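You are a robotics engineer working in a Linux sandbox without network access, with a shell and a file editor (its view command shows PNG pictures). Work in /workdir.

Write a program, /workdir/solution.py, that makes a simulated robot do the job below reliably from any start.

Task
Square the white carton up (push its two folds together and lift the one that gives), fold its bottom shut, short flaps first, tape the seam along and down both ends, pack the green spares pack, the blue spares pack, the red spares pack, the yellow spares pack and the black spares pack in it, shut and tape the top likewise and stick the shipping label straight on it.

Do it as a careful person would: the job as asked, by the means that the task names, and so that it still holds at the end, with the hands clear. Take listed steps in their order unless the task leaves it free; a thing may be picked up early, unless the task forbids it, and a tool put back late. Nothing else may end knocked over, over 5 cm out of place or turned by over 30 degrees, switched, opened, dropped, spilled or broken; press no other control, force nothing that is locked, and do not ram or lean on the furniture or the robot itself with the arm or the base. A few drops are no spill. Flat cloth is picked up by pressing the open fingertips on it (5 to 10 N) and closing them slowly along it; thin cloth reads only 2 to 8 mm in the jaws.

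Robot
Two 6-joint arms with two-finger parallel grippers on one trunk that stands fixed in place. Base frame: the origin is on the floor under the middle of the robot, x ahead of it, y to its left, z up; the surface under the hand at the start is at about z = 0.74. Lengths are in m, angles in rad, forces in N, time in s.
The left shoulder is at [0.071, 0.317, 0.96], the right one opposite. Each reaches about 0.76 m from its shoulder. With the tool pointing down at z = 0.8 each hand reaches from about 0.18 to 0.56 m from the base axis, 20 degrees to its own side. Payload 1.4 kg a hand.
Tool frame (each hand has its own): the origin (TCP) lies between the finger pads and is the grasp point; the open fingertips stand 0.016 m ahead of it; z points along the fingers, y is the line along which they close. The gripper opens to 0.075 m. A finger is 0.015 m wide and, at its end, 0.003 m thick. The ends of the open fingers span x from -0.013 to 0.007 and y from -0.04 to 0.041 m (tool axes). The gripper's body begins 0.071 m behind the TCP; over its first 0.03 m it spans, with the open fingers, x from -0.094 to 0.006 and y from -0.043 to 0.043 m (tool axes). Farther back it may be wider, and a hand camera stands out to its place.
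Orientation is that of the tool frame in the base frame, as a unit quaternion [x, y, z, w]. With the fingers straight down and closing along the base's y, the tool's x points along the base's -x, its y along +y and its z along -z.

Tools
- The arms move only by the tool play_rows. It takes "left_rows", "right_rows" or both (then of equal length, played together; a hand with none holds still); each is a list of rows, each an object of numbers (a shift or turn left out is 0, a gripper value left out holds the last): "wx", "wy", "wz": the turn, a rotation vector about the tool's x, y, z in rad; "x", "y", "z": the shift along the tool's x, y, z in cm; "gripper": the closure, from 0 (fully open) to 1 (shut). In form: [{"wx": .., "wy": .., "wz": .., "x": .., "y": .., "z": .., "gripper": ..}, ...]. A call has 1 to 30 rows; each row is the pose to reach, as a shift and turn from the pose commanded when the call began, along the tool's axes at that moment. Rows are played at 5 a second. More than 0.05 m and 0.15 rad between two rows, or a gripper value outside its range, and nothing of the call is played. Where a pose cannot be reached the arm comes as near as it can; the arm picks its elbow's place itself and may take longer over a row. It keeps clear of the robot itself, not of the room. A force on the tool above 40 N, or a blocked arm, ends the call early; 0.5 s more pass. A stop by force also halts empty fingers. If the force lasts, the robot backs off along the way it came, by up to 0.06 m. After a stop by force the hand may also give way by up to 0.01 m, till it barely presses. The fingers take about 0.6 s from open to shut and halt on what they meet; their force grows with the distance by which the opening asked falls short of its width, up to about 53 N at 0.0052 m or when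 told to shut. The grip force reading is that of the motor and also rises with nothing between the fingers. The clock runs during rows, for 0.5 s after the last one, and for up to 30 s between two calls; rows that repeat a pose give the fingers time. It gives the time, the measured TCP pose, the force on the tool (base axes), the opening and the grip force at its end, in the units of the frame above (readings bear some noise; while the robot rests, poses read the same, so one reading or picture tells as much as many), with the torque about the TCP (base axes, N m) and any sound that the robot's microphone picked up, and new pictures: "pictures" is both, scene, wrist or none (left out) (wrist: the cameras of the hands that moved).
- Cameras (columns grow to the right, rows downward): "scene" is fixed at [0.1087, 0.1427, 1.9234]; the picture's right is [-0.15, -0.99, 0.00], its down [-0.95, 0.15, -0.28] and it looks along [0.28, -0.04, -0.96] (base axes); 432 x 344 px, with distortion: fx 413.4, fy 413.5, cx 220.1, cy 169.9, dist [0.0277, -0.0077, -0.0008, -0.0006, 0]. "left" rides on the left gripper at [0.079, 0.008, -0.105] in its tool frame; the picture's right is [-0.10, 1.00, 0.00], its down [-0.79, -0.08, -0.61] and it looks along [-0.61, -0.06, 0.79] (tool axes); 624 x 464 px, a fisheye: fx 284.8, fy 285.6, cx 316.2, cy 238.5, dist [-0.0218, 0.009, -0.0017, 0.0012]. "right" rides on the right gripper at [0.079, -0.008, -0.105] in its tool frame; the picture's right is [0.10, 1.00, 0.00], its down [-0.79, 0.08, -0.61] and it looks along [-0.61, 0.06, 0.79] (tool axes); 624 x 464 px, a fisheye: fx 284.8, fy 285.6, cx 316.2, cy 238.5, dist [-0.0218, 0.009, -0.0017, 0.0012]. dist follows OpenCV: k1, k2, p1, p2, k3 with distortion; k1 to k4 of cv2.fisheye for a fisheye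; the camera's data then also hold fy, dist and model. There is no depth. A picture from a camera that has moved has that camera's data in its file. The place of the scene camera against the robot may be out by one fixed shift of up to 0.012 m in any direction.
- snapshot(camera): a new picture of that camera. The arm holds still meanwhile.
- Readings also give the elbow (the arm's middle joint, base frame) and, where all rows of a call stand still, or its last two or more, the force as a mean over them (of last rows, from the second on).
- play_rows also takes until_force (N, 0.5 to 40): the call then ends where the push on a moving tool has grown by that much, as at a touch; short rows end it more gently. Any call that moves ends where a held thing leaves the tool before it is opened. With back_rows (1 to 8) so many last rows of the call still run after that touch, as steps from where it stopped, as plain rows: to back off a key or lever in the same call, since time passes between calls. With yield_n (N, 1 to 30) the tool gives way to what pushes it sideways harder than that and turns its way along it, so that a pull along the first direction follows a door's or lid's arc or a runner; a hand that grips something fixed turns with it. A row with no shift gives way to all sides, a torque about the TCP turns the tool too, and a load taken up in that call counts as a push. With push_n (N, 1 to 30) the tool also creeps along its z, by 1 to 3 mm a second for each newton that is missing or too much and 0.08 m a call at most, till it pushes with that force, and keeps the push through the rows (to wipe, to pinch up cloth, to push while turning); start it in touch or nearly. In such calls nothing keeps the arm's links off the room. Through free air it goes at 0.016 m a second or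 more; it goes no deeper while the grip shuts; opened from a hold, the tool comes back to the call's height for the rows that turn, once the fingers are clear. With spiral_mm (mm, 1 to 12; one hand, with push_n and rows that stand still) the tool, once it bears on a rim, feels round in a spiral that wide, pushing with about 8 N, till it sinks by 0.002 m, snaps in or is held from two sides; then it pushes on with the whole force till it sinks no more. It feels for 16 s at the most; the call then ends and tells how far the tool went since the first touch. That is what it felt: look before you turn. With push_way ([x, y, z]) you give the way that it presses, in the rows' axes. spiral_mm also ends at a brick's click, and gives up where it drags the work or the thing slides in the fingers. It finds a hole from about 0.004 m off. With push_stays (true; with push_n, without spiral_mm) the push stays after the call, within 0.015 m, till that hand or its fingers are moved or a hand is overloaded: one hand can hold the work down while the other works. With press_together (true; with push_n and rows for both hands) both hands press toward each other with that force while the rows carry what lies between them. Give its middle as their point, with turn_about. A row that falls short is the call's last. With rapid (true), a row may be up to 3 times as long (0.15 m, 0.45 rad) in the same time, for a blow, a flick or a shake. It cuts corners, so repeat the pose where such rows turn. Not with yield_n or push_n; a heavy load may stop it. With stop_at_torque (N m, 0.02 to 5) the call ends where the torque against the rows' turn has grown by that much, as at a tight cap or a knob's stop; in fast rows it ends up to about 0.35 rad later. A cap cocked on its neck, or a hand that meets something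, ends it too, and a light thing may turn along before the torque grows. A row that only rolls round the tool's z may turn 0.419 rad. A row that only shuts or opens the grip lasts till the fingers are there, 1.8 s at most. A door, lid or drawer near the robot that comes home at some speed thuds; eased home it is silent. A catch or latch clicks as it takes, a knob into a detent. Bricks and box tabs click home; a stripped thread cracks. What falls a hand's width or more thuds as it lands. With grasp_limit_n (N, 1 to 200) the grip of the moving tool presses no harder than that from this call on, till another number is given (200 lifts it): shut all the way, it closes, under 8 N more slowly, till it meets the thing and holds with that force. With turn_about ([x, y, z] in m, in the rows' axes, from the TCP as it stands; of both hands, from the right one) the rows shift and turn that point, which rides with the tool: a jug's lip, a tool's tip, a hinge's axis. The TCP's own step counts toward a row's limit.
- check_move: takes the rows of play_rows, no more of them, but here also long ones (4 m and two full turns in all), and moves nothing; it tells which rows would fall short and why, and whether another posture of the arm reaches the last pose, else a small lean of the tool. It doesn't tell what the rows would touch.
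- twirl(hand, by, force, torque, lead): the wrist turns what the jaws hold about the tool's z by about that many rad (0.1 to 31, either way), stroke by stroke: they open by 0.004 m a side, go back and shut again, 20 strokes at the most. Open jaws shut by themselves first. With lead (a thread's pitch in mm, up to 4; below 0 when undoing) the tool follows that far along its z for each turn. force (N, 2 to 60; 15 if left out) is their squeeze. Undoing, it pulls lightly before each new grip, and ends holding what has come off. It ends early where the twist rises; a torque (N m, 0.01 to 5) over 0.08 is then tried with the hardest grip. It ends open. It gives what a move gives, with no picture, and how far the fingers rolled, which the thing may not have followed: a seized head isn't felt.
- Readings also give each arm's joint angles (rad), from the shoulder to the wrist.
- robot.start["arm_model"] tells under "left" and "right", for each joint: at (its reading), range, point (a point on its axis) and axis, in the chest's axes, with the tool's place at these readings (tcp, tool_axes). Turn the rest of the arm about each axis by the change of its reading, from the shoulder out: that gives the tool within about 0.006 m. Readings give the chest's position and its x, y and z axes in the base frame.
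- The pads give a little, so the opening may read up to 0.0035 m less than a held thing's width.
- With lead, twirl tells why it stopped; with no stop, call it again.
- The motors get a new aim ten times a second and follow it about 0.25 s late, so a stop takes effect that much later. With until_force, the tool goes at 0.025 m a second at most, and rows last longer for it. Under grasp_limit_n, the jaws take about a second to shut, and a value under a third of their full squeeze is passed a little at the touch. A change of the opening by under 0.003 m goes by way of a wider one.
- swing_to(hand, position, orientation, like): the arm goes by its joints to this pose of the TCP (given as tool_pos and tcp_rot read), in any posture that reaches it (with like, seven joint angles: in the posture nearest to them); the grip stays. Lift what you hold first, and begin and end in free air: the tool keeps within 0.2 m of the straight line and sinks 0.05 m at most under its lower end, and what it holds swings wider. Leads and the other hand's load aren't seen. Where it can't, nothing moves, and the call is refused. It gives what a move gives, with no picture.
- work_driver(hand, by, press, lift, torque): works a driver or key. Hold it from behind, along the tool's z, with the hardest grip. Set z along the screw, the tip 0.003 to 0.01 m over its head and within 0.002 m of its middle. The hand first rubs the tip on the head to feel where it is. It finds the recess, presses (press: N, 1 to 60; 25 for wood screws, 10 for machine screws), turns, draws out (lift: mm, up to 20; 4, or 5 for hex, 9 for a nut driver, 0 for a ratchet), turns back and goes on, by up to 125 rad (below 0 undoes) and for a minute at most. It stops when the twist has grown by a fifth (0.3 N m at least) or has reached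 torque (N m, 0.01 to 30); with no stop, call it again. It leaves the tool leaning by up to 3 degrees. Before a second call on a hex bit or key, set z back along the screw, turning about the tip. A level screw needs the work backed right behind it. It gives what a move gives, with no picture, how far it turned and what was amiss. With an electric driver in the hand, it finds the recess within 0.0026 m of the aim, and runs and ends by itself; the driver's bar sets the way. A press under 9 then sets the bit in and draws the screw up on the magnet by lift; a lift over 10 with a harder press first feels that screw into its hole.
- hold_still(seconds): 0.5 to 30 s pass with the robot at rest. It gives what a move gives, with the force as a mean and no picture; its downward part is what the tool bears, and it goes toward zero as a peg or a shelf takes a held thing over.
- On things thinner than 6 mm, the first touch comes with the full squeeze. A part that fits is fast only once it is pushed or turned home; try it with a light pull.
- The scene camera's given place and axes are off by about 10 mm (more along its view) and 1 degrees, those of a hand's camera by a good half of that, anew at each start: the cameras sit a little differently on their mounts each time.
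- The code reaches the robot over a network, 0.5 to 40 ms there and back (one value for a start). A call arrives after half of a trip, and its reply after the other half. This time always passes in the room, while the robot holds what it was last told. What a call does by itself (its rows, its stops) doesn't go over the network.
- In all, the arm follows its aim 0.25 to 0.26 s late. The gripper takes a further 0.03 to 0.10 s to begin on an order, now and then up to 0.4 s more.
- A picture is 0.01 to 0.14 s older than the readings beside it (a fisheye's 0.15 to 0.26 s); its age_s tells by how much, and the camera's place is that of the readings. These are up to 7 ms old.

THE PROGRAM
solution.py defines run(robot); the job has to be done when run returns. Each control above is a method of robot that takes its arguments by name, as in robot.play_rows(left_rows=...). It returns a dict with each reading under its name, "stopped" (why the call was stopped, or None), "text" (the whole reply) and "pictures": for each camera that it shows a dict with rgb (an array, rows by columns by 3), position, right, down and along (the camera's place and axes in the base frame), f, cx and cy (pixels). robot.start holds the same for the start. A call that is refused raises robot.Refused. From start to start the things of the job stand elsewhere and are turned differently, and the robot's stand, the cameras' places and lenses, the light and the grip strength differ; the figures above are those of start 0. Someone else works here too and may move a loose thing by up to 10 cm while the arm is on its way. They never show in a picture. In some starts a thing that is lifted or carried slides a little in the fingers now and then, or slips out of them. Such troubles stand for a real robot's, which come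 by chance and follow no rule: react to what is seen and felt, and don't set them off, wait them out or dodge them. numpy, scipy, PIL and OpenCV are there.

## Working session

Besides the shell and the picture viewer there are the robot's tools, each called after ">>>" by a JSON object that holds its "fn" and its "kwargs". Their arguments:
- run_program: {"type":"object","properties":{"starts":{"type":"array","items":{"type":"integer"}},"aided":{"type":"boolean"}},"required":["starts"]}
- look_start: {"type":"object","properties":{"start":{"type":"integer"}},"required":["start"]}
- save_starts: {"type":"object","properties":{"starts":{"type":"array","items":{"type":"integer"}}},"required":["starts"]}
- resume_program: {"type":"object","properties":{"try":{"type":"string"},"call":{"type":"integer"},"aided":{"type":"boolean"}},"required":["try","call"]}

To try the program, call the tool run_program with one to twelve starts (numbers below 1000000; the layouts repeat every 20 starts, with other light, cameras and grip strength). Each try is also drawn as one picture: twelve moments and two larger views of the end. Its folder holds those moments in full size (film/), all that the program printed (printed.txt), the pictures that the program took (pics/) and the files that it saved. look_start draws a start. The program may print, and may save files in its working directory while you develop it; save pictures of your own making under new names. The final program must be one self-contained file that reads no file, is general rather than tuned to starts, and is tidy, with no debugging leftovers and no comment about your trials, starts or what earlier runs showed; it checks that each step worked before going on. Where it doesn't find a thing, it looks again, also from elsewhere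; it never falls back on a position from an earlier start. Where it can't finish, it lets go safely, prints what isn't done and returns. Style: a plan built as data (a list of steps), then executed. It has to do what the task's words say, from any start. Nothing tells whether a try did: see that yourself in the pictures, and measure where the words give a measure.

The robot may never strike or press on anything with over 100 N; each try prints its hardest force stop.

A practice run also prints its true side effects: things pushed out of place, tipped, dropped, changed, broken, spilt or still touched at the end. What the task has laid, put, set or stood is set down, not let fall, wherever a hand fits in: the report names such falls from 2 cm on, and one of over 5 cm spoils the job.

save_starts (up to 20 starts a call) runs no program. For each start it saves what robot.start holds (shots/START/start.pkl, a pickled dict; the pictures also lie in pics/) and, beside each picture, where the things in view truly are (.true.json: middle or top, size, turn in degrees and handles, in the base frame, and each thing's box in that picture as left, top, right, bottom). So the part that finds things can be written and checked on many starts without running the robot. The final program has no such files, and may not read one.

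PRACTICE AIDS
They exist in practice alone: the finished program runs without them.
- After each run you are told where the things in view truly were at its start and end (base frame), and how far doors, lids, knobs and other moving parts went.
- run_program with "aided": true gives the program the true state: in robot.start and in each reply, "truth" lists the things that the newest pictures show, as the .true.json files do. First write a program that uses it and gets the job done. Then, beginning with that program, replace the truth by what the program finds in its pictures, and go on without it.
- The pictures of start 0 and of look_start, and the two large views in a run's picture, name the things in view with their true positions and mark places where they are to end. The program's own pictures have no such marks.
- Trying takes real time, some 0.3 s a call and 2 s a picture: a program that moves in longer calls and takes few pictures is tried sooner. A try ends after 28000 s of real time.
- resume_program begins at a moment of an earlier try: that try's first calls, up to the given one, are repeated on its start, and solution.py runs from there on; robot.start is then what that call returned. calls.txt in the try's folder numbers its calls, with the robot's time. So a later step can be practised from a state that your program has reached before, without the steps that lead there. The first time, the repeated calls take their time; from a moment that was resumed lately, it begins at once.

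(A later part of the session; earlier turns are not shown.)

```bash
cd /workdir; ls; ls src w; wc -l src/*.py w/*.py; cat src/a_base.py
```

```text
pics
runs
shots
solution.py
src
start0
w
src:
__pycache__
a_base.py
b_body.py
b_rig.py
c_cam.py
d_see.py
dev.py

w:
__pycache__
a.png
all.png
c.py
cal.py
cal0.pkl
cal12.pkl
cal19.pkl
cal2.py
cal3.py
cal4.py
cal5.py
cal7.pkl
calb0.pkl
calb12.pkl
calb19.pkl
calb7.pkl
common.py
dry.py
errors.pkl
ex.py
exp_label.py
exp_long.py
exp_square.py
exp_turn.py
k.py
lg.py
m.py
ortho.py
s0.png
t.py
tab.py
tp.py
u.py
  110 src/a_base.py
   70 src/b_body.py
  164 src/b_rig.py
   55 src/c_cam.py
   89 src/d_see.py
   61 src/dev.py
   12 w/c.py
   36 w/cal.py
   21 w/cal2.py
   31 w/cal3.py
   32 w/cal4.py
   18 w/cal5.py
   16 w/common.py
   33 w/dry.py
   49 w/ex.py
   18 w/exp_label.py
   37 w/exp_long.py
   28 w/exp_square.py
   29 w/exp_turn.py
   17 w/k.py
    6 w/lg.py
   16 w/m.py
   13 w/ortho.py
   12 w/t.py
   13 w/tab.py
   11 w/tp.py
    6 w/u.py
 1003 total
import numpy as np
import cv2
from scipy.spatial.transform import Rotation as Rot

UP = np.array([0.0, 0.0, 1.0])
TABLE = 0.74
SIDE = {"left": 1.0, "right": -1.0}
UPPER, FORE, FORE_BEND, WRIST, HAND, CRANK = 0.264, 0.2522, 0.2401, 0.074, 0.1663, 0.044
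Q_LOW = np.array([-2.5, -1.53, 0.27, -1.53, -1.53, -2.05])
Q_HIGH = np.array([2.5, 2.05, 3.05, 1.53, 1.53, 2.05])
rad = np.radians


def unit(v):
    v = np.asarray(v, float)
    return v / np.linalg.norm(v)


def rot(axis, angle):
    return cv2.Rodrigues(unit(axis) * float(angle))[0]


def rx(a):
    c, s = np.cos(a), np.sin(a)
    return np.array([[1, 0, 0], [0, c, -s], [0, s, c]])


def ry(a):
    c, s = np.cos(a), np.sin(a)
    return np.array([[c, 0, s], [0, 1, 0], [-s, 0, c]])


def rz(a):
    c, s = np.cos(a), np.sin(a)
    return np.array([[c, -s, 0], [s, c, 0], [0, 0, 1]])


def turned(v):
    return cv2.Rodrigues(np.asarray(v, float))[0]


def rotvec(R):
    return Rot.from_matrix(R).as_rotvec()


def wrap(a, period=2 * np.pi):
    return (a + period / 2) % period - period / 2


def axes(z, x=None, y=None):
    """Tool axes from the way the fingers point and a rough x or y."""
    z = unit(z)
    if x is None:
        x = np.cross(y, z)
    x = unit(np.asarray(x, float) - z * np.dot(x, z))
    return np.c_[x, np.cross(z, x), z]


def arm_base(hand):
    return np.array([0.06, 0.3 * SIDE[hand], 0.96])


def arm_points(hand, q):
    """Shoulder, elbow, two wrist points and TCP, and the tool's axes."""
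    turn = rz(q[0])
    shoulder = arm_base(hand) + turn[:, 0] * 0.02
    elbow = shoulder + turn @ ry(q[1])[:, 2] * UPPER
    wrist = elbow + turn @ ry(q[1] + q[2] - FORE_BEND)[:, 2] * FORE
    R = turn @ ry(q[1] + q[2] + q[3])
    knuckle = wrist + R[:, 2] * WRIST
    R = R @ rx(q[4]) @ rz(q[5])
    return np.array([shoulder, elbow, wrist, knuckle, knuckle + R @ [CRANK, 0, HAND]]), R


def joints_for(hand, p, R):
    """Joint angles for a tool pose, and a measure of the reach to spare (below 0: too far)."""
    w = p - R @ [CRANK, 0, HAND] - arm_base(hand)
    yaw = np.arctan2(w[1], w[0])
    M = rz(-yaw) @ R
    pitch = np.arctan2(M[0, 2], M[2, 2]) % (2 * np.pi)
    if pitch > 1.75 * np.pi:
        pitch -= 2 * np.pi
    lean = -np.arcsin(np.clip(M[1, 2], -1, 1))
    roll = np.arctan2(M[1, 0], M[1, 1])
    r = np.hypot(w[0], w[1]) - 0.02 - WRIST * np.sin(pitch)
    h = w[2] - WRIST * np.cos(pitch)
    c = (r * r + h * h - UPPER ** 2 - FORE ** 2) / (2 * UPPER * FORE)
    bend = np.arccos(np.clip(c, -1, 1))
    lift = np.arctan2(r, h) - np.arctan2(FORE * np.sin(bend), UPPER + FORE * np.cos(bend))
    q = np.array([yaw, lift, bend + FORE_BEND, pitch - lift - bend - FORE_BEND, lean, roll])
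    return q, 3 * (1 - c)


def read_joints(hand, reply):
    a = np.array(reply[hand + "_joint angles"])
    s = -SIDE[hand]
    return np.array([s * a[0], a[1], a[3], a[4], s * (a[5] - np.pi / 2), s * a[6]])


def joint_torques(hand, q, point, force):
    """What a force at a point of the tool (tool axes) amounts to at the joints."""
    P, R = arm_points(hand, q)
    across = rz(q[0])[:, 1]
    lines = [UP, across, across, across, R @ rz(-q[5])[:, 0], R[:, 2]]
    moments = np.cross(P[4] + R @ point - [arm_base(hand), P[0], P[1], P[2], P[3], P[3]], force)
    return np.einsum("ij,ij->i", lines, moments)


DOWN = axes(-UP, [-1, 0, 0])
TIP = np.array([0.0, 0.0, 0.016])
```

```bash
cd /workdir; cat src/b_rig.py src/b_body.py
```

```text
from a_base import *

STIFFNESS = np.array([250.0, 250.0, 250.0, 12.0, 12.0, 10.0])
STICTION = rad([0.08, 0.2, 0.2, 0.45, 0.55, 0.45])


class Trouble(Exception):
    """A step did not come out as it should."""


class Goal:
    """A tool pose, given by where a point of the tool is to be, with the push it gives there and the closure."""

    def __init__(self, spot, R, point=(0, 0, 0), push=(0, 0, 0), grip=None):
        self.spot, self.R, self.grip = np.array(spot, float), R, grip
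        self.point, self.push = np.array(point, float), np.array(push, float)
        self.p = self.spot - R @ self.point

    def but(self, shift=(0, 0, 0), **changes):
        return Goal(**{"spot": self.spot + shift, "R": self.R, "point": self.point, "push": self.push, **changes})

    def toward(self, other, share):
        mix = lambda a, b: a + share * (b - a)
        return Goal(mix(self.p + self.R @ other.point, other.spot), self.R @ turned(share * rotvec(self.R.T @ other.R)),
                    other.point, mix(self.push, other.push), other.grip)


class Arm:
    """One arm: how its readings are off, what it carries and what it was last told."""

    def __init__(self, hand, reply):
        self.hand, self.side = hand, SIDE[hand]
        self.errors = np.zeros(15)
        self.load = None
        self.trim = np.zeros(6)
        self.drag = np.zeros(6)
        self.read(reply)
        self.told = self.reading
        self.aim = self.q
        self.goal = Goal(*self.pose())
        camera, (p, R) = reply["pictures"][hand], self.reading
        self.eye = R.T @ (camera["position"] - p), R.T @ axes(camera["along"], camera["right"])

    def read(self, reply):
        self.reading = np.array(reply[self.hand + "_tool_pos"]), Rot.from_quat(reply[self.hand + "_tcp_rot"]).as_matrix()
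        self.q = joints_for(self.hand, *self.reading)[0]
        self.width = reply[self.hand + "_gripper_width"]

    def pose(self, q=None, errors=None):
        """Where the tool truly is at these motor angles."""
        errors = self.errors if errors is None else errors
        P, R = arm_points(self.hand, (self.q if q is None else q) + errors[:6])
        return P[4] + errors[6:9], R

    def camera(self, q, errors=None):
        errors = self.errors if errors is None else errors
        p, R = self.pose(q, errors)
        return p + R @ (self.eye[0] + errors[9:12]), R @ self.eye[1] @ turned(errors[12:])

    def where(self, point=TIP):
        p, R = self.pose()
        return p + R @ point

    def motors(self, goal):
        """Motor angles for a goal, and their least margin to a limit."""
        q, spare = joints_for(self.hand, goal.p - self.errors[6:9], goal.R)
        q = q - self.errors[:6]
        return q, min(np.min(q - Q_LOW), np.min(Q_HIGH - q)) + min(spare, 0)

    def margin(self, goal):
        return self.motors(goal)[1]

    def order(self, goal):
        """The pose to ask for, so that the soft joints come to rest at the goal."""
        q, margin = self.motors(goal)
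        if margin < -0.06:
            raise Trouble(f"the {self.hand} hand does not reach {goal.spot.round(3)}")
        torque = joint_torques(self.hand, q + self.errors[:6], goal.point, goal.push)
        if self.load:
            torque = torque + joint_torques(self.hand, q + self.errors[:6], self.load[1], UP * self.load[0])
        self.drag = np.clip(self.drag + 3 * (q - self.aim), -STICTION, STICTION)
        self.aim = q
        P, R = arm_points(self.hand, np.clip(q + torque / STIFFNESS + self.drag + self.trim, Q_LOW - 0.01, Q_HIGH + 0.01))
        return P[4], R


class Rig:
    """Both arms, moved by goals in the base frame."""

    def __init__(self, robot):
        self.robot = robot
        self.left, self.right = self.arms = [Arm(hand, robot.start) for hand in SIDE]

    def note(self, reply):
        self.last = reply
        for arm in self.arms:
            arm.read(reply)

    def swing(self, arm, goal):
        """Go to a goal by the joints; this also makes the commanded pose known again."""
        p, R = arm.order(goal)
        self.note(self.robot.swing_to(hand=arm.hand, position=p.tolist(), orientation=Rot.from_matrix(R).as_quat().tolist()))
        self.check_stop([arm])
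        arm.told, arm.goal = (p, R), goal

    def check_stop(self, arms):
        if self.last["stopped"]:
            for arm in arms:
                arm.told, arm.aim, arm.goal = arm.reading, arm.q, Goal(*arm.pose())
            raise Trouble("the move was stopped: " + self.last["stopped"])

    def between(self, arm, a, b, share, by_joints):
        goal = a.toward(b, share)
        if by_joints and share < 1:
            qa, qb = arm.motors(a)[0], arm.motors(b)[0]
            p, R = arm.pose(qa + share * (qb - qa))
            goal = Goal(p + R @ goal.point, R, goal.point, goal.push, goal.grip)
        return goal

    def move(self, goals, speed=0.15, spin=0.65, by_joints=False, rest=0, **options):
        """Take each arm through its goals, all arms in step."""
        goals = {arm: [arm.goal] + (g if isinstance(g, list) else [g]) for arm, g in goals.items()}
        paths = {arm: [] for arm in goals}
        for k in range(1, max(map(len, goals.values()))):
            legs = {arm: (g[min(k - 1, len(g) - 1)], g[min(k, len(g) - 1)]) for arm, g in goals.items()}
            seconds = 0.2
            for arm, leg in legs.items():
                probe = [self.between(arm, *leg, share, by_joints) for share in np.linspace(0, 1, 7 if by_joints else 2)]
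                for a, b in zip(probe, probe[1:]):
                    seconds = max(seconds, (len(probe) - 1) * max(np.linalg.norm(b.p - a.p) / speed, np.linalg.norm(rotvec(a.R.T @ b.R)) / spin))
            n = int(np.ceil(5 * seconds - 1e-6))
            for arm, leg in legs.items():
                paths[arm] += [self.between(arm, *leg, (i + 1) / n, by_joints) for i in range(n)]
        self.play({arm: path + path[-1:] * rest for arm, path in paths.items()}, **options)

    def play(self, paths, **options):
        steps, before = [], {arm: Goal(*arm.told) for arm in paths}
        for goals in zip(*paths.values()):
            now = {arm: Goal(*arm.order(goal), grip=goal.grip) for arm, goal in zip(paths, goals)}
            n = int(1 + max(max(np.linalg.norm(now[arm].p - before[arm].p) / 0.049,
                                np.linalg.norm(rotvec(before[arm].R.T @ now[arm].R)) / 0.147) for arm in paths))
            steps += [{arm: before[arm].toward(now[arm], (i + 1) / n) for arm in paths} for i in range(n)]
            before = now
        while steps:
            rows = {arm.hand + "_rows": [] for arm in paths}
            count = 0
            for step in steps[:30]:
                turns = {arm: rotvec(arm.told[1].T @ step[arm].R) for arm in paths}
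                if max(map(np.linalg.norm, turns.values())) > 2.6:
                    break
                count += 1
                for arm, goal in step.items():
                    values = [*(100 * arm.told[1].T @ (goal.p - arm.told[0])), *turns[arm]] + [goal.grip] * (goal.grip is not None)
                    rows[arm.hand + "_rows"].append(dict(zip(("x", "y", "z", "wx", "wy", "wz", "gripper"), map(float, values))))
            self.note(self.robot.play_rows(**rows, **options))
            self.check_stop(paths)
            for arm, goal in steps[count - 1].items():
                arm.told = goal.p, goal.R
            steps = steps[count:]
        for arm, path in paths.items():
            arm.goal = path[-1].but()

    def grip(self, closure, *arms, **options):
        self.play({arm: [arm.goal.but(grip=closure)] for arm in arms}, **options)
from a_base import *

FINGER = np.array([[0.002, 0.0015, 0.013, 0.003], [-0.005, 0.0015, 0.013, 0.003], [-0.018, 0.002, -0.003, 0.003],
                   [0.003, 0.004, -0.02, 0.004], [-0.033, 0.003, -0.02, 0.004], [0, 0.01, -0.04, 0.006],
                   [-0.055, 0.006, -0.042, 0.006], [0, 0.018, -0.062, 0.008], [-0.045, 0.018, -0.062, 0.008],
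                   [-0.089, 0.012, -0.058, 0.008]])
PALM = np.array([[x, y, -0.082, 0.011] for x in (-0.084, -0.004) for y in (-0.033, 0, 0.033)]
                + [[-CRANK, 0, -0.095, 0.03], [-CRANK, 0, -0.125, 0.03], [-CRANK, 0, -HAND, 0.04],
                   [0.01, 0, -0.128, 0.007], [0.045, 0, -0.128, 0.007], [0.086, 0, -0.118, 0.019]])


class Frame:
    """A place and axes in the base frame."""

    def __init__(self, p, R=np.eye(3)):
        self.p, self.R = np.array(p, float), R
        self.yaw = np.arctan2(R[1, 0], R[0, 0])

    def __call__(self, points):
        return np.asarray(points, float) @ self.R.T + self.p

    def local(self, points):
        return (np.asarray(points, float) - self.p) @ self.R

    def then(self, p=(0, 0, 0), R=np.eye(3)):
        return Frame(self(p), self.R @ R)

    def box(self, size, middle=(0, 0, 0), R=np.eye(3)):
        return np.c_[self.R @ R, self(middle), np.asarray(size) / 2]

    def balls(self, balls):
        return np.c_[self(balls[:, :3]), balls[:, 3]]


def standing(x, y, yaw, z=TABLE):
    return Frame([x, y, z], rz(yaw))


def hand_balls(width):
    """Balls (middle and radius, tool axes) that outline a hand opened this wide."""
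    finger = FINGER + [0, width / 2, 0, 0]
    return np.r_[finger, finger * [1, -1, 1, 1], PALM]


def arm_balls(hand, q, tool):
    """Balls that outline an arm, followed by those that ride with its tool."""
    (shoulder, elbow, wrist, knuckle, tcp), R = arm_points(hand, q)
    swivel = rz(q[0])
    ridge = elbow - swivel @ ry(q[1] + q[2])[:, 0] * 0.06
    out = -swivel @ ry(q[1] + q[2] + q[3])[:, 0]
    middles = [shoulder + (elbow - shoulder) * k for k in (0, 0.25, 0.5, 0.75, 1)]
    middles += [ridge + (wrist - ridge) * k for k in (0.2, 0.4, 0.6, 0.8, 1)] + [wrist + out * 0.045, knuckle + out * 0.06]
    radii = [0.055, 0.038, 0.038, 0.038, 0.052, 0.042, 0.035, 0.035, 0.035, 0.043, 0.03, 0.037]
    return np.r_[np.c_[middles, radii], Frame(tcp, R).balls(tool)]


def box_gaps(balls, boxes):
    """The distance of each ball from the nearest box."""
    boxes = np.asarray(boxes)
    d = np.abs((balls[None, :, :3] - boxes[:, None, :, 3]) @ boxes[:, :, :3]) - boxes[:, None, :, 4]
    return (np.linalg.norm(np.maximum(d, 0), axis=2) + np.minimum(d.max(2), 0)).min(0) - balls[:, 3]


def ball_gaps(balls, others):
    """The distance of each ball from the nearest of the others."""
    return (np.linalg.norm(balls[:, None, :3] - others[:, :3], axis=2) - others[:, 3]).min(1) - balls[:, 3]


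BASE = Frame([0, 0, 0])
TRUNK = [BASE.box([0.28, 0.88, 0.03], [0, 0, 0.885]), BASE.box([0.09, 0.09, 1.5], [-0.05, 0, 0.75]), BASE.box([0.2, 0.28, 0.16], [-0.04, 0, 1.45])]
```

```bash
cd /workdir; cat src/c_cam.py src/d_see.py src/dev.py w/common.py w/tp.py
```

```text
from a_base import *


class Camera:
    """A picture with its lens and its place in the base frame."""

    def __init__(self, picture):
        self.rgb = np.ascontiguousarray(picture["rgb"])
        self.p = np.array(picture["position"], float)
        u, _, vt = np.linalg.svd(np.c_[picture["right"], picture["down"], picture["along"]])
        self.R = u @ vt
        self.f = np.array([picture["f"], picture.get("fy", picture["f"])])
        self.c = np.array([picture["cx"], picture["cy"]])
        self.k = np.r_[picture.get("dist", []), np.zeros(5)][:5]
        self.fisheye = picture.get("model") == "fisheye"

    def pixels(self, points):
        v = (np.asarray(points, float) - self.p) @ self.R
        k = self.k
        if self.fisheye:
            r = np.hypot(v[..., 0], v[..., 1]) + 1e-12
            t = np.arctan2(r, v[..., 2])
            t2 = t * t
            n = v[..., :2] * (t * (1 + t2 * (k[0] + t2 * (k[1] + t2 * (k[2] + t2 * k[3])))) / r)[..., None]
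        else:
            x, y = v[..., 0] / v[..., 2], v[..., 1] / v[..., 2]
            r2 = x * x + y * y
            s = 1 + r2 * (k[0] + r2 * (k[1] + r2 * k[4]))
            n = np.stack([x * s + 2 * k[2] * x * y + k[3] * (r2 + 2 * x * x),
                          y * s + 2 * k[3] * x * y + k[2] * (r2 + 2 * y * y)], -1)
        return n * self.f + self.c

    def rays(self, pixels):
        pixels = np.asarray(pixels, float)
        n = ((pixels - self.c) / self.f).reshape(-1, 2)
        k = self.k
        if self.fisheye:
            d = np.linalg.norm(n, axis=1) + 1e-12
            t = d
            for _ in range(6):
                t2 = t * t
                t = d / (1 + t2 * (k[0] + t2 * (k[1] + t2 * (k[2] + t2 * k[3]))))
            v = np.c_[n * (np.sin(t) / d)[:, None], np.cos(t)]
        else:
            v = np.c_[cv2.undistortPoints(n[:, None], np.eye(3), k)[:, 0], np.ones(len(n))]
            v /= np.linalg.norm(v, axis=1)[:, None]
        return (v @ self.R.T).reshape(pixels.shape[:-1] + (3,))

    def on_level(self, pixels, z):
        d = self.rays(pixels)
        return self.p + d * ((z - self.p[2]) / d[..., 2])[..., None]

    def sample(self, points, image=None):
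        uv = self.pixels(points).astype(np.float32)
        return cv2.remap(self.rgb if image is None else image, uv[..., 0], uv[..., 1], cv2.INTER_LINEAR)
from c_cam import *
from scipy.optimize import least_squares


def frame(x, y, z=TABLE, yaw=0.0):
    return np.array([x, y, z]), rz(yaw)


def block(size, middle=(0, 0, 0)):
    """The eight corners of a box."""
    return (np.indices((2, 2, 2)).reshape(3, -1).T - 0.5) * size + middle


def placed(points, x, y, yaw, z=TABLE):
    return np.asarray(points, float) @ rz(yaw).T + [x, y, z]


class View(Camera):
    """A picture with maps of what looks like bare table and what like white card."""

    def __init__(self, picture):
        super().__init__(picture)
        self.log = np.log(cv2.GaussianBlur(self.rgb.astype(np.float32), (0, 0), 0.7) + 2)
        smooth = cv2.GaussianBlur(self.log, (0, 0), 0.8)
        green = smooth @ np.float32([-0.6, 1, -0.4])
        lit = (smooth[..., 1] > np.log(70)) & (np.abs(smooth[..., 0] - smooth[..., 2] + 0.07) < 0.22)
        counts, bins = np.histogram(green[lit], np.arange(0.085, 0.2, 0.005))
        like = lit & (np.abs(green - bins[np.argmax(np.convolve(counts, np.ones(5), "same"))]) < 0.02)
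        self.table_colour = np.median(smooth[like], 0) if like.sum() > 2000 else np.log(np.float32([120, 141, 129]))
        self.tint = smooth - self.table_colour
        green = self.tint @ np.float32([-0.6, 1, -0.4])
        warm = self.tint[..., 0] - self.tint[..., 2]
        light = self.tint[..., 1]
        near = lambda value, width: np.clip(2 - 2 * np.abs(value) / width, 0, 1)
        self.table = near(green - 0.015, 0.09) * near(warm, 0.2) * near(light + 0.15, 0.8)
        self.card = near(green + 0.115, 0.085) * near(warm - 0.03, 0.25) * np.clip((light + 0.5) / 0.2, 0, 1)

    def silhouette(self, corners):
        """The pairs of corners that bound a convex body in this picture."""
        d = corners - self.p
        d /= np.linalg.norm(d, axis=1)[:, None]
        d = d @ axes(d.sum(0), self.R[:, 0] + self.R[:, 1] * 0.01)
        ring = cv2.convexHull((1000 * d[:, :2] / np.maximum(d[:, 2:], 0.02)).astype(np.float32), returnPoints=False)[:, 0]
        return np.c_[ring, np.roll(ring, -1)]

    def marks(self, corners, pairs, spacing=0.008):
        """Points along edges: their pair of corners, pixel and the outward normal in the picture."""
        a, b = corners[pairs[:, 0]], corners[pairs[:, 1]]
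        counts = np.round(np.linalg.norm(b - a, axis=1) / spacing).astype(int)
        edge = np.repeat(np.arange(len(pairs)), counts)
        share = np.concatenate([(np.arange(n) + 1) / (n + 1) for n in counts])[:, None]
        points = a[edge] + share * (b - a)[edge]
        uv = self.pixels(points)
        along = self.pixels(points + 1e-3 * (b - a)[edge]) - uv
        normal = along[:, ::-1] * [1, -1] / np.linalg.norm(along, axis=1)[:, None]
        return pairs[edge], uv, normal

    def profile(self, image, uv, normal, offsets):
        grid = (uv[:, None] + normal[:, None] * np.asarray(offsets)[..., None]).astype(np.float32)
        return cv2.remap(image, grid[..., 0], grid[..., 1], cv2.INTER_LINEAR)

    def edges(self, corners, inside, outside, reach, pairs=None, spacing=0.008):
        """Where the picture goes from one map to the other near a body's edges: corner pairs and rays (camera axes)."""
        pairs, uv, normal = self.marks(corners, self.silhouette(corners) if pairs is None else pairs, spacing)
        steps = np.arange(-reach, reach + 1.0)
        score = np.minimum(sum(self.profile(inside, uv, normal, steps - k) for k in (2.5, 3.5, 5)),
                           sum(self.profile(outside, uv, normal, steps + k) for k in (2.5, 3.5, 5))) / 3
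        slope = np.linalg.norm(self.profile(self.log, uv, normal, steps + 0.7) - self.profile(self.log, uv, normal, steps - 0.7), axis=2)
        worth = (score > 0.45) * score * np.sqrt(slope) * (1 - 0.3 * (steps / reach) ** 2)
        best = np.argmax(worth[:, 1:-1], 1) + 1
        row = np.arange(len(uv))
        low, top, high = (slope[row, best + k] for k in (-1, 0, 1))
        found = (worth[row, best] > 0) & (top > 0.03)
        shift = steps[best] + np.clip(0.5 * (high - low) / np.maximum(2 * top - low - high, 1e-6), -1, 1)
        if not found.any():
            return pairs[found], np.zeros((0, 3))
        return pairs[found], self.rays((uv + normal * shift[:, None])[found]) @ self.R


def misses(corners, p, R, found):
    """By what angle the rays pass the edges they were matched with."""
    pairs, rays = found
    n = np.cross(corners[pairs[:, 0]] - p, corners[pairs[:, 1]] - p)
    return np.einsum("ij,ij->i", n, rays @ R.T) / np.linalg.norm(n, axis=1)


def soft(r):
    """Residuals in units of their noise, with the outliers flattened."""
    return np.sign(r) * np.sqrt(2 * np.log1p(0.5 * r * r))
from b_rig import *
import sys,time,pickle,glob,os,traceback,copy
np.set_printoptions(precision=3,suppress=True,linewidth=200)
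class Spy:
    """wraps robot: logs and keeps truth"""
    def __init__(s,robot):
        s.r=robot; s.start=robot.start; s.Refused=robot.Refused; s.T={}; s.n=0; s.log=[]; s.upd(robot.start); s.t0=time.time()
    def upd(s,r):
        for t in r.get('truth',[]):
            n=t['name'].replace('white carton ','')
            if n=='spares pack': n={0.09:'green',0.085:'blue',0.075:'red',0.062:'yellow',0.06:'black'}.get(max(t['size']),n)
            t['n']=s.n; s.T[n]=t
    def __getattr__(s,name):
        if name.startswith('__'): raise AttributeError(name)
        def f(**kw):
            r=getattr(s.r,name)(**kw); s.n+=1; s.upd(r)
            s.log.append((s.n,name,kw,{k:v for k,v in r.items() if k not in('pictures',)}))
            for k in r:
                if 'sound' in k or 'heard' in k or 'short' in k: print(f'  #{s.n}',k,r[k])
            return r
        return f
    def ang(s,only=''):
        o=''
        for n,t in sorted(s.T.items()):
            if 'now' in t and t['n']==s.n and (only in n or 'wall' in n): o+=' '+''.join(w[0] for w in n.split())+f"={t['now']:.0f}"
        return o
    def show(s,*names):
        for n in names:
            t=s.T.get(n)
            if t: print('   ',n,{k:v for k,v in t.items() if k in('centre','top','yaw','tilt','pivot','axis','now')},'' if t['n']==s.n else 'STALE')
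def st(g,tag='',arms=None):
    for a in arms or g.arms:
        G=a.goal; print(f'#{g.robot.n} t={g.last["clock"]} {tag} {a.hand[0]}',a.where(G.point),'err',((a.where(G.point)-G.spot)*1000).round(1),np.degrees(rotvec(a.pose()[1]@G.R.T)).round(1),'F',g.last[a.hand+'_contact_force'],'w',a.width,'m %.2f'%a.margin(G))
def tip(spot,R,**k): return Goal(spot,R,TIP,**k)
def session(fn):
    """decorator: builds spy and rig, restores the arms on resume, saves logs"""
    def run(robot):
        S=Spy(robot); marks=[]
        key=lambda r:np.r_[r['clock']*.002,r['left_tool_pos'],r['right_tool_pos'],r['left_gripper_width'],r['right_gripper_width']]
        if robot.start.get('clock',0)>0:
            best=(9,None)
            for f in sorted(glob.glob('/workdir/runs/*/arms.pkl'))[-60:]:
                for k,*a in pickle.load(open(f,'rb')):
                    d=np.abs(k-key(robot.start)).max()
                    if d<=best[0]: best=(d,a)
            if best[0]>.003: print('NO AIM',best[0])
            g=Rig.__new__(Rig); g.robot=S; g.arms,S.n,T=best[1]; S.T={**T,**S.T}; g.left,g.right=g.arms; g.note(robot.start)
        else:
            g=Rig(S); g.last=robot.start
            for k,e in pickle.load(open('/workdir/w/errors.pkl','rb')):
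                if np.abs(k-robot.start['pictures']['scene']['position']).max()<1e-4:
                    for a in g.arms: a.errors=e[a.hand]; a.goal=Goal(*a.pose())
        def w(*a,_f=g.play,**k):
            try: _f(*a,**k)
            finally: marks.append((key(g.last),copy.deepcopy(g.arms),S.n,dict(S.T)))
        g.play=w; g.snap=lambda *c:[S.snapshot(camera=x) for x in c]
        try: fn(S,g)
        except Exception: print([f'{f.name}:{f.lineno}' for f in traceback.extract_tb(sys.exc_info()[2])],repr(sys.exc_info()[1])[:200])
        finally:
            pickle.dump(marks,open('arms.pkl','wb')); pickle.dump(S.log,open('log.pkl','wb')); print('real',round(time.time()-S.t0))
    return run
import sys; sys.path.insert(0,'/workdir/src')
from dev import *
X,Y,_=np.eye(3)
def lean(a,psi,lam):
    psi,lam=rad(psi),rad(lam); d=np.array([np.sin(psi),0,np.cos(psi)]); n=np.array([0,-a.side,0])
    return axes(d*np.cos(lam)+n*np.sin(lam),[np.cos(psi),0,-np.sin(psi)])
def inward(a,psi,lam,cam=1):
    psi,lam=rad(psi),rad(lam); d=np.array([np.sin(psi),0,np.cos(psi)]); n=np.array([0,-a.side,0])
    return axes(d*np.cos(lam)+n*np.sin(lam),cam*(n*np.cos(lam)-d*np.sin(lam)))
def report(S,g,t,only='bottom'): print(S.n,t,S.ang(only),'F',g.last['left_contact_force'],g.last['right_contact_force'],'e',*[((a.where(a.goal.point)-a.goal.spot)*1000).round(0) for a in g.arms],S.T['inside']['top'],S.T['inside']['yaw'])
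class A0:
    def __init__(s,h): s.hand=h; s.side=SIDE[h]
    def q(s,G): return joints_for(s.hand,G.p,G.R)
    def margin(s,G):
        q,sp=s.q(G); return min(np.min(q-Q_LOW),np.min(Q_HIGH-q))+min(sp,0)
    def say(s,G,t=''): print(t,s.hand,np.degrees(s.q(G)[0]).round(),'m %.2f'%s.margin(G))
from common import *
ROL=np.array([0.187,0.03,0.0])
class Box:
    def __init__(s,S,g,z=.9265): s.S,s.g,s.z=S,g,z; s.find()
    def find(s):
        T=s.S.T['inside']; s.c=np.r_[T['top'][:2],s.z]; s.Q=rz(rad(T['yaw']+90))
    def G(s,p,Rr,point=TIP,push=(0,0,0),**k): return Goal(s.c+s.Q@p,s.Q@Rr,point,s.Q@push,**k)
    def gun(s,y,z,gam,f=(0,0,0),x=.002): return s.G([x,y,z],axes(X,[0,np.sin(rad(gam)),-np.cos(rad(gam))]),ROL,f)
    def rep(s,t):
        g,S=s.g,s.S; R=g.right; T=S.T['inside']; M=s.Q.T@R.pose()[1]
        print(S.n,t,S.ang('k bottom'),'roller',(1000*s.Q.T@(R.where(ROL)-s.c)).round(),'gam %.0f'%np.degrees(np.arctan2(M[1,0],-M[2,0])),'F',(s.Q.T@g.last['right_contact_force']).round(1),'w',R.width,T['top'],T['yaw'],'' if T['n']==S.n else 'stale')
```

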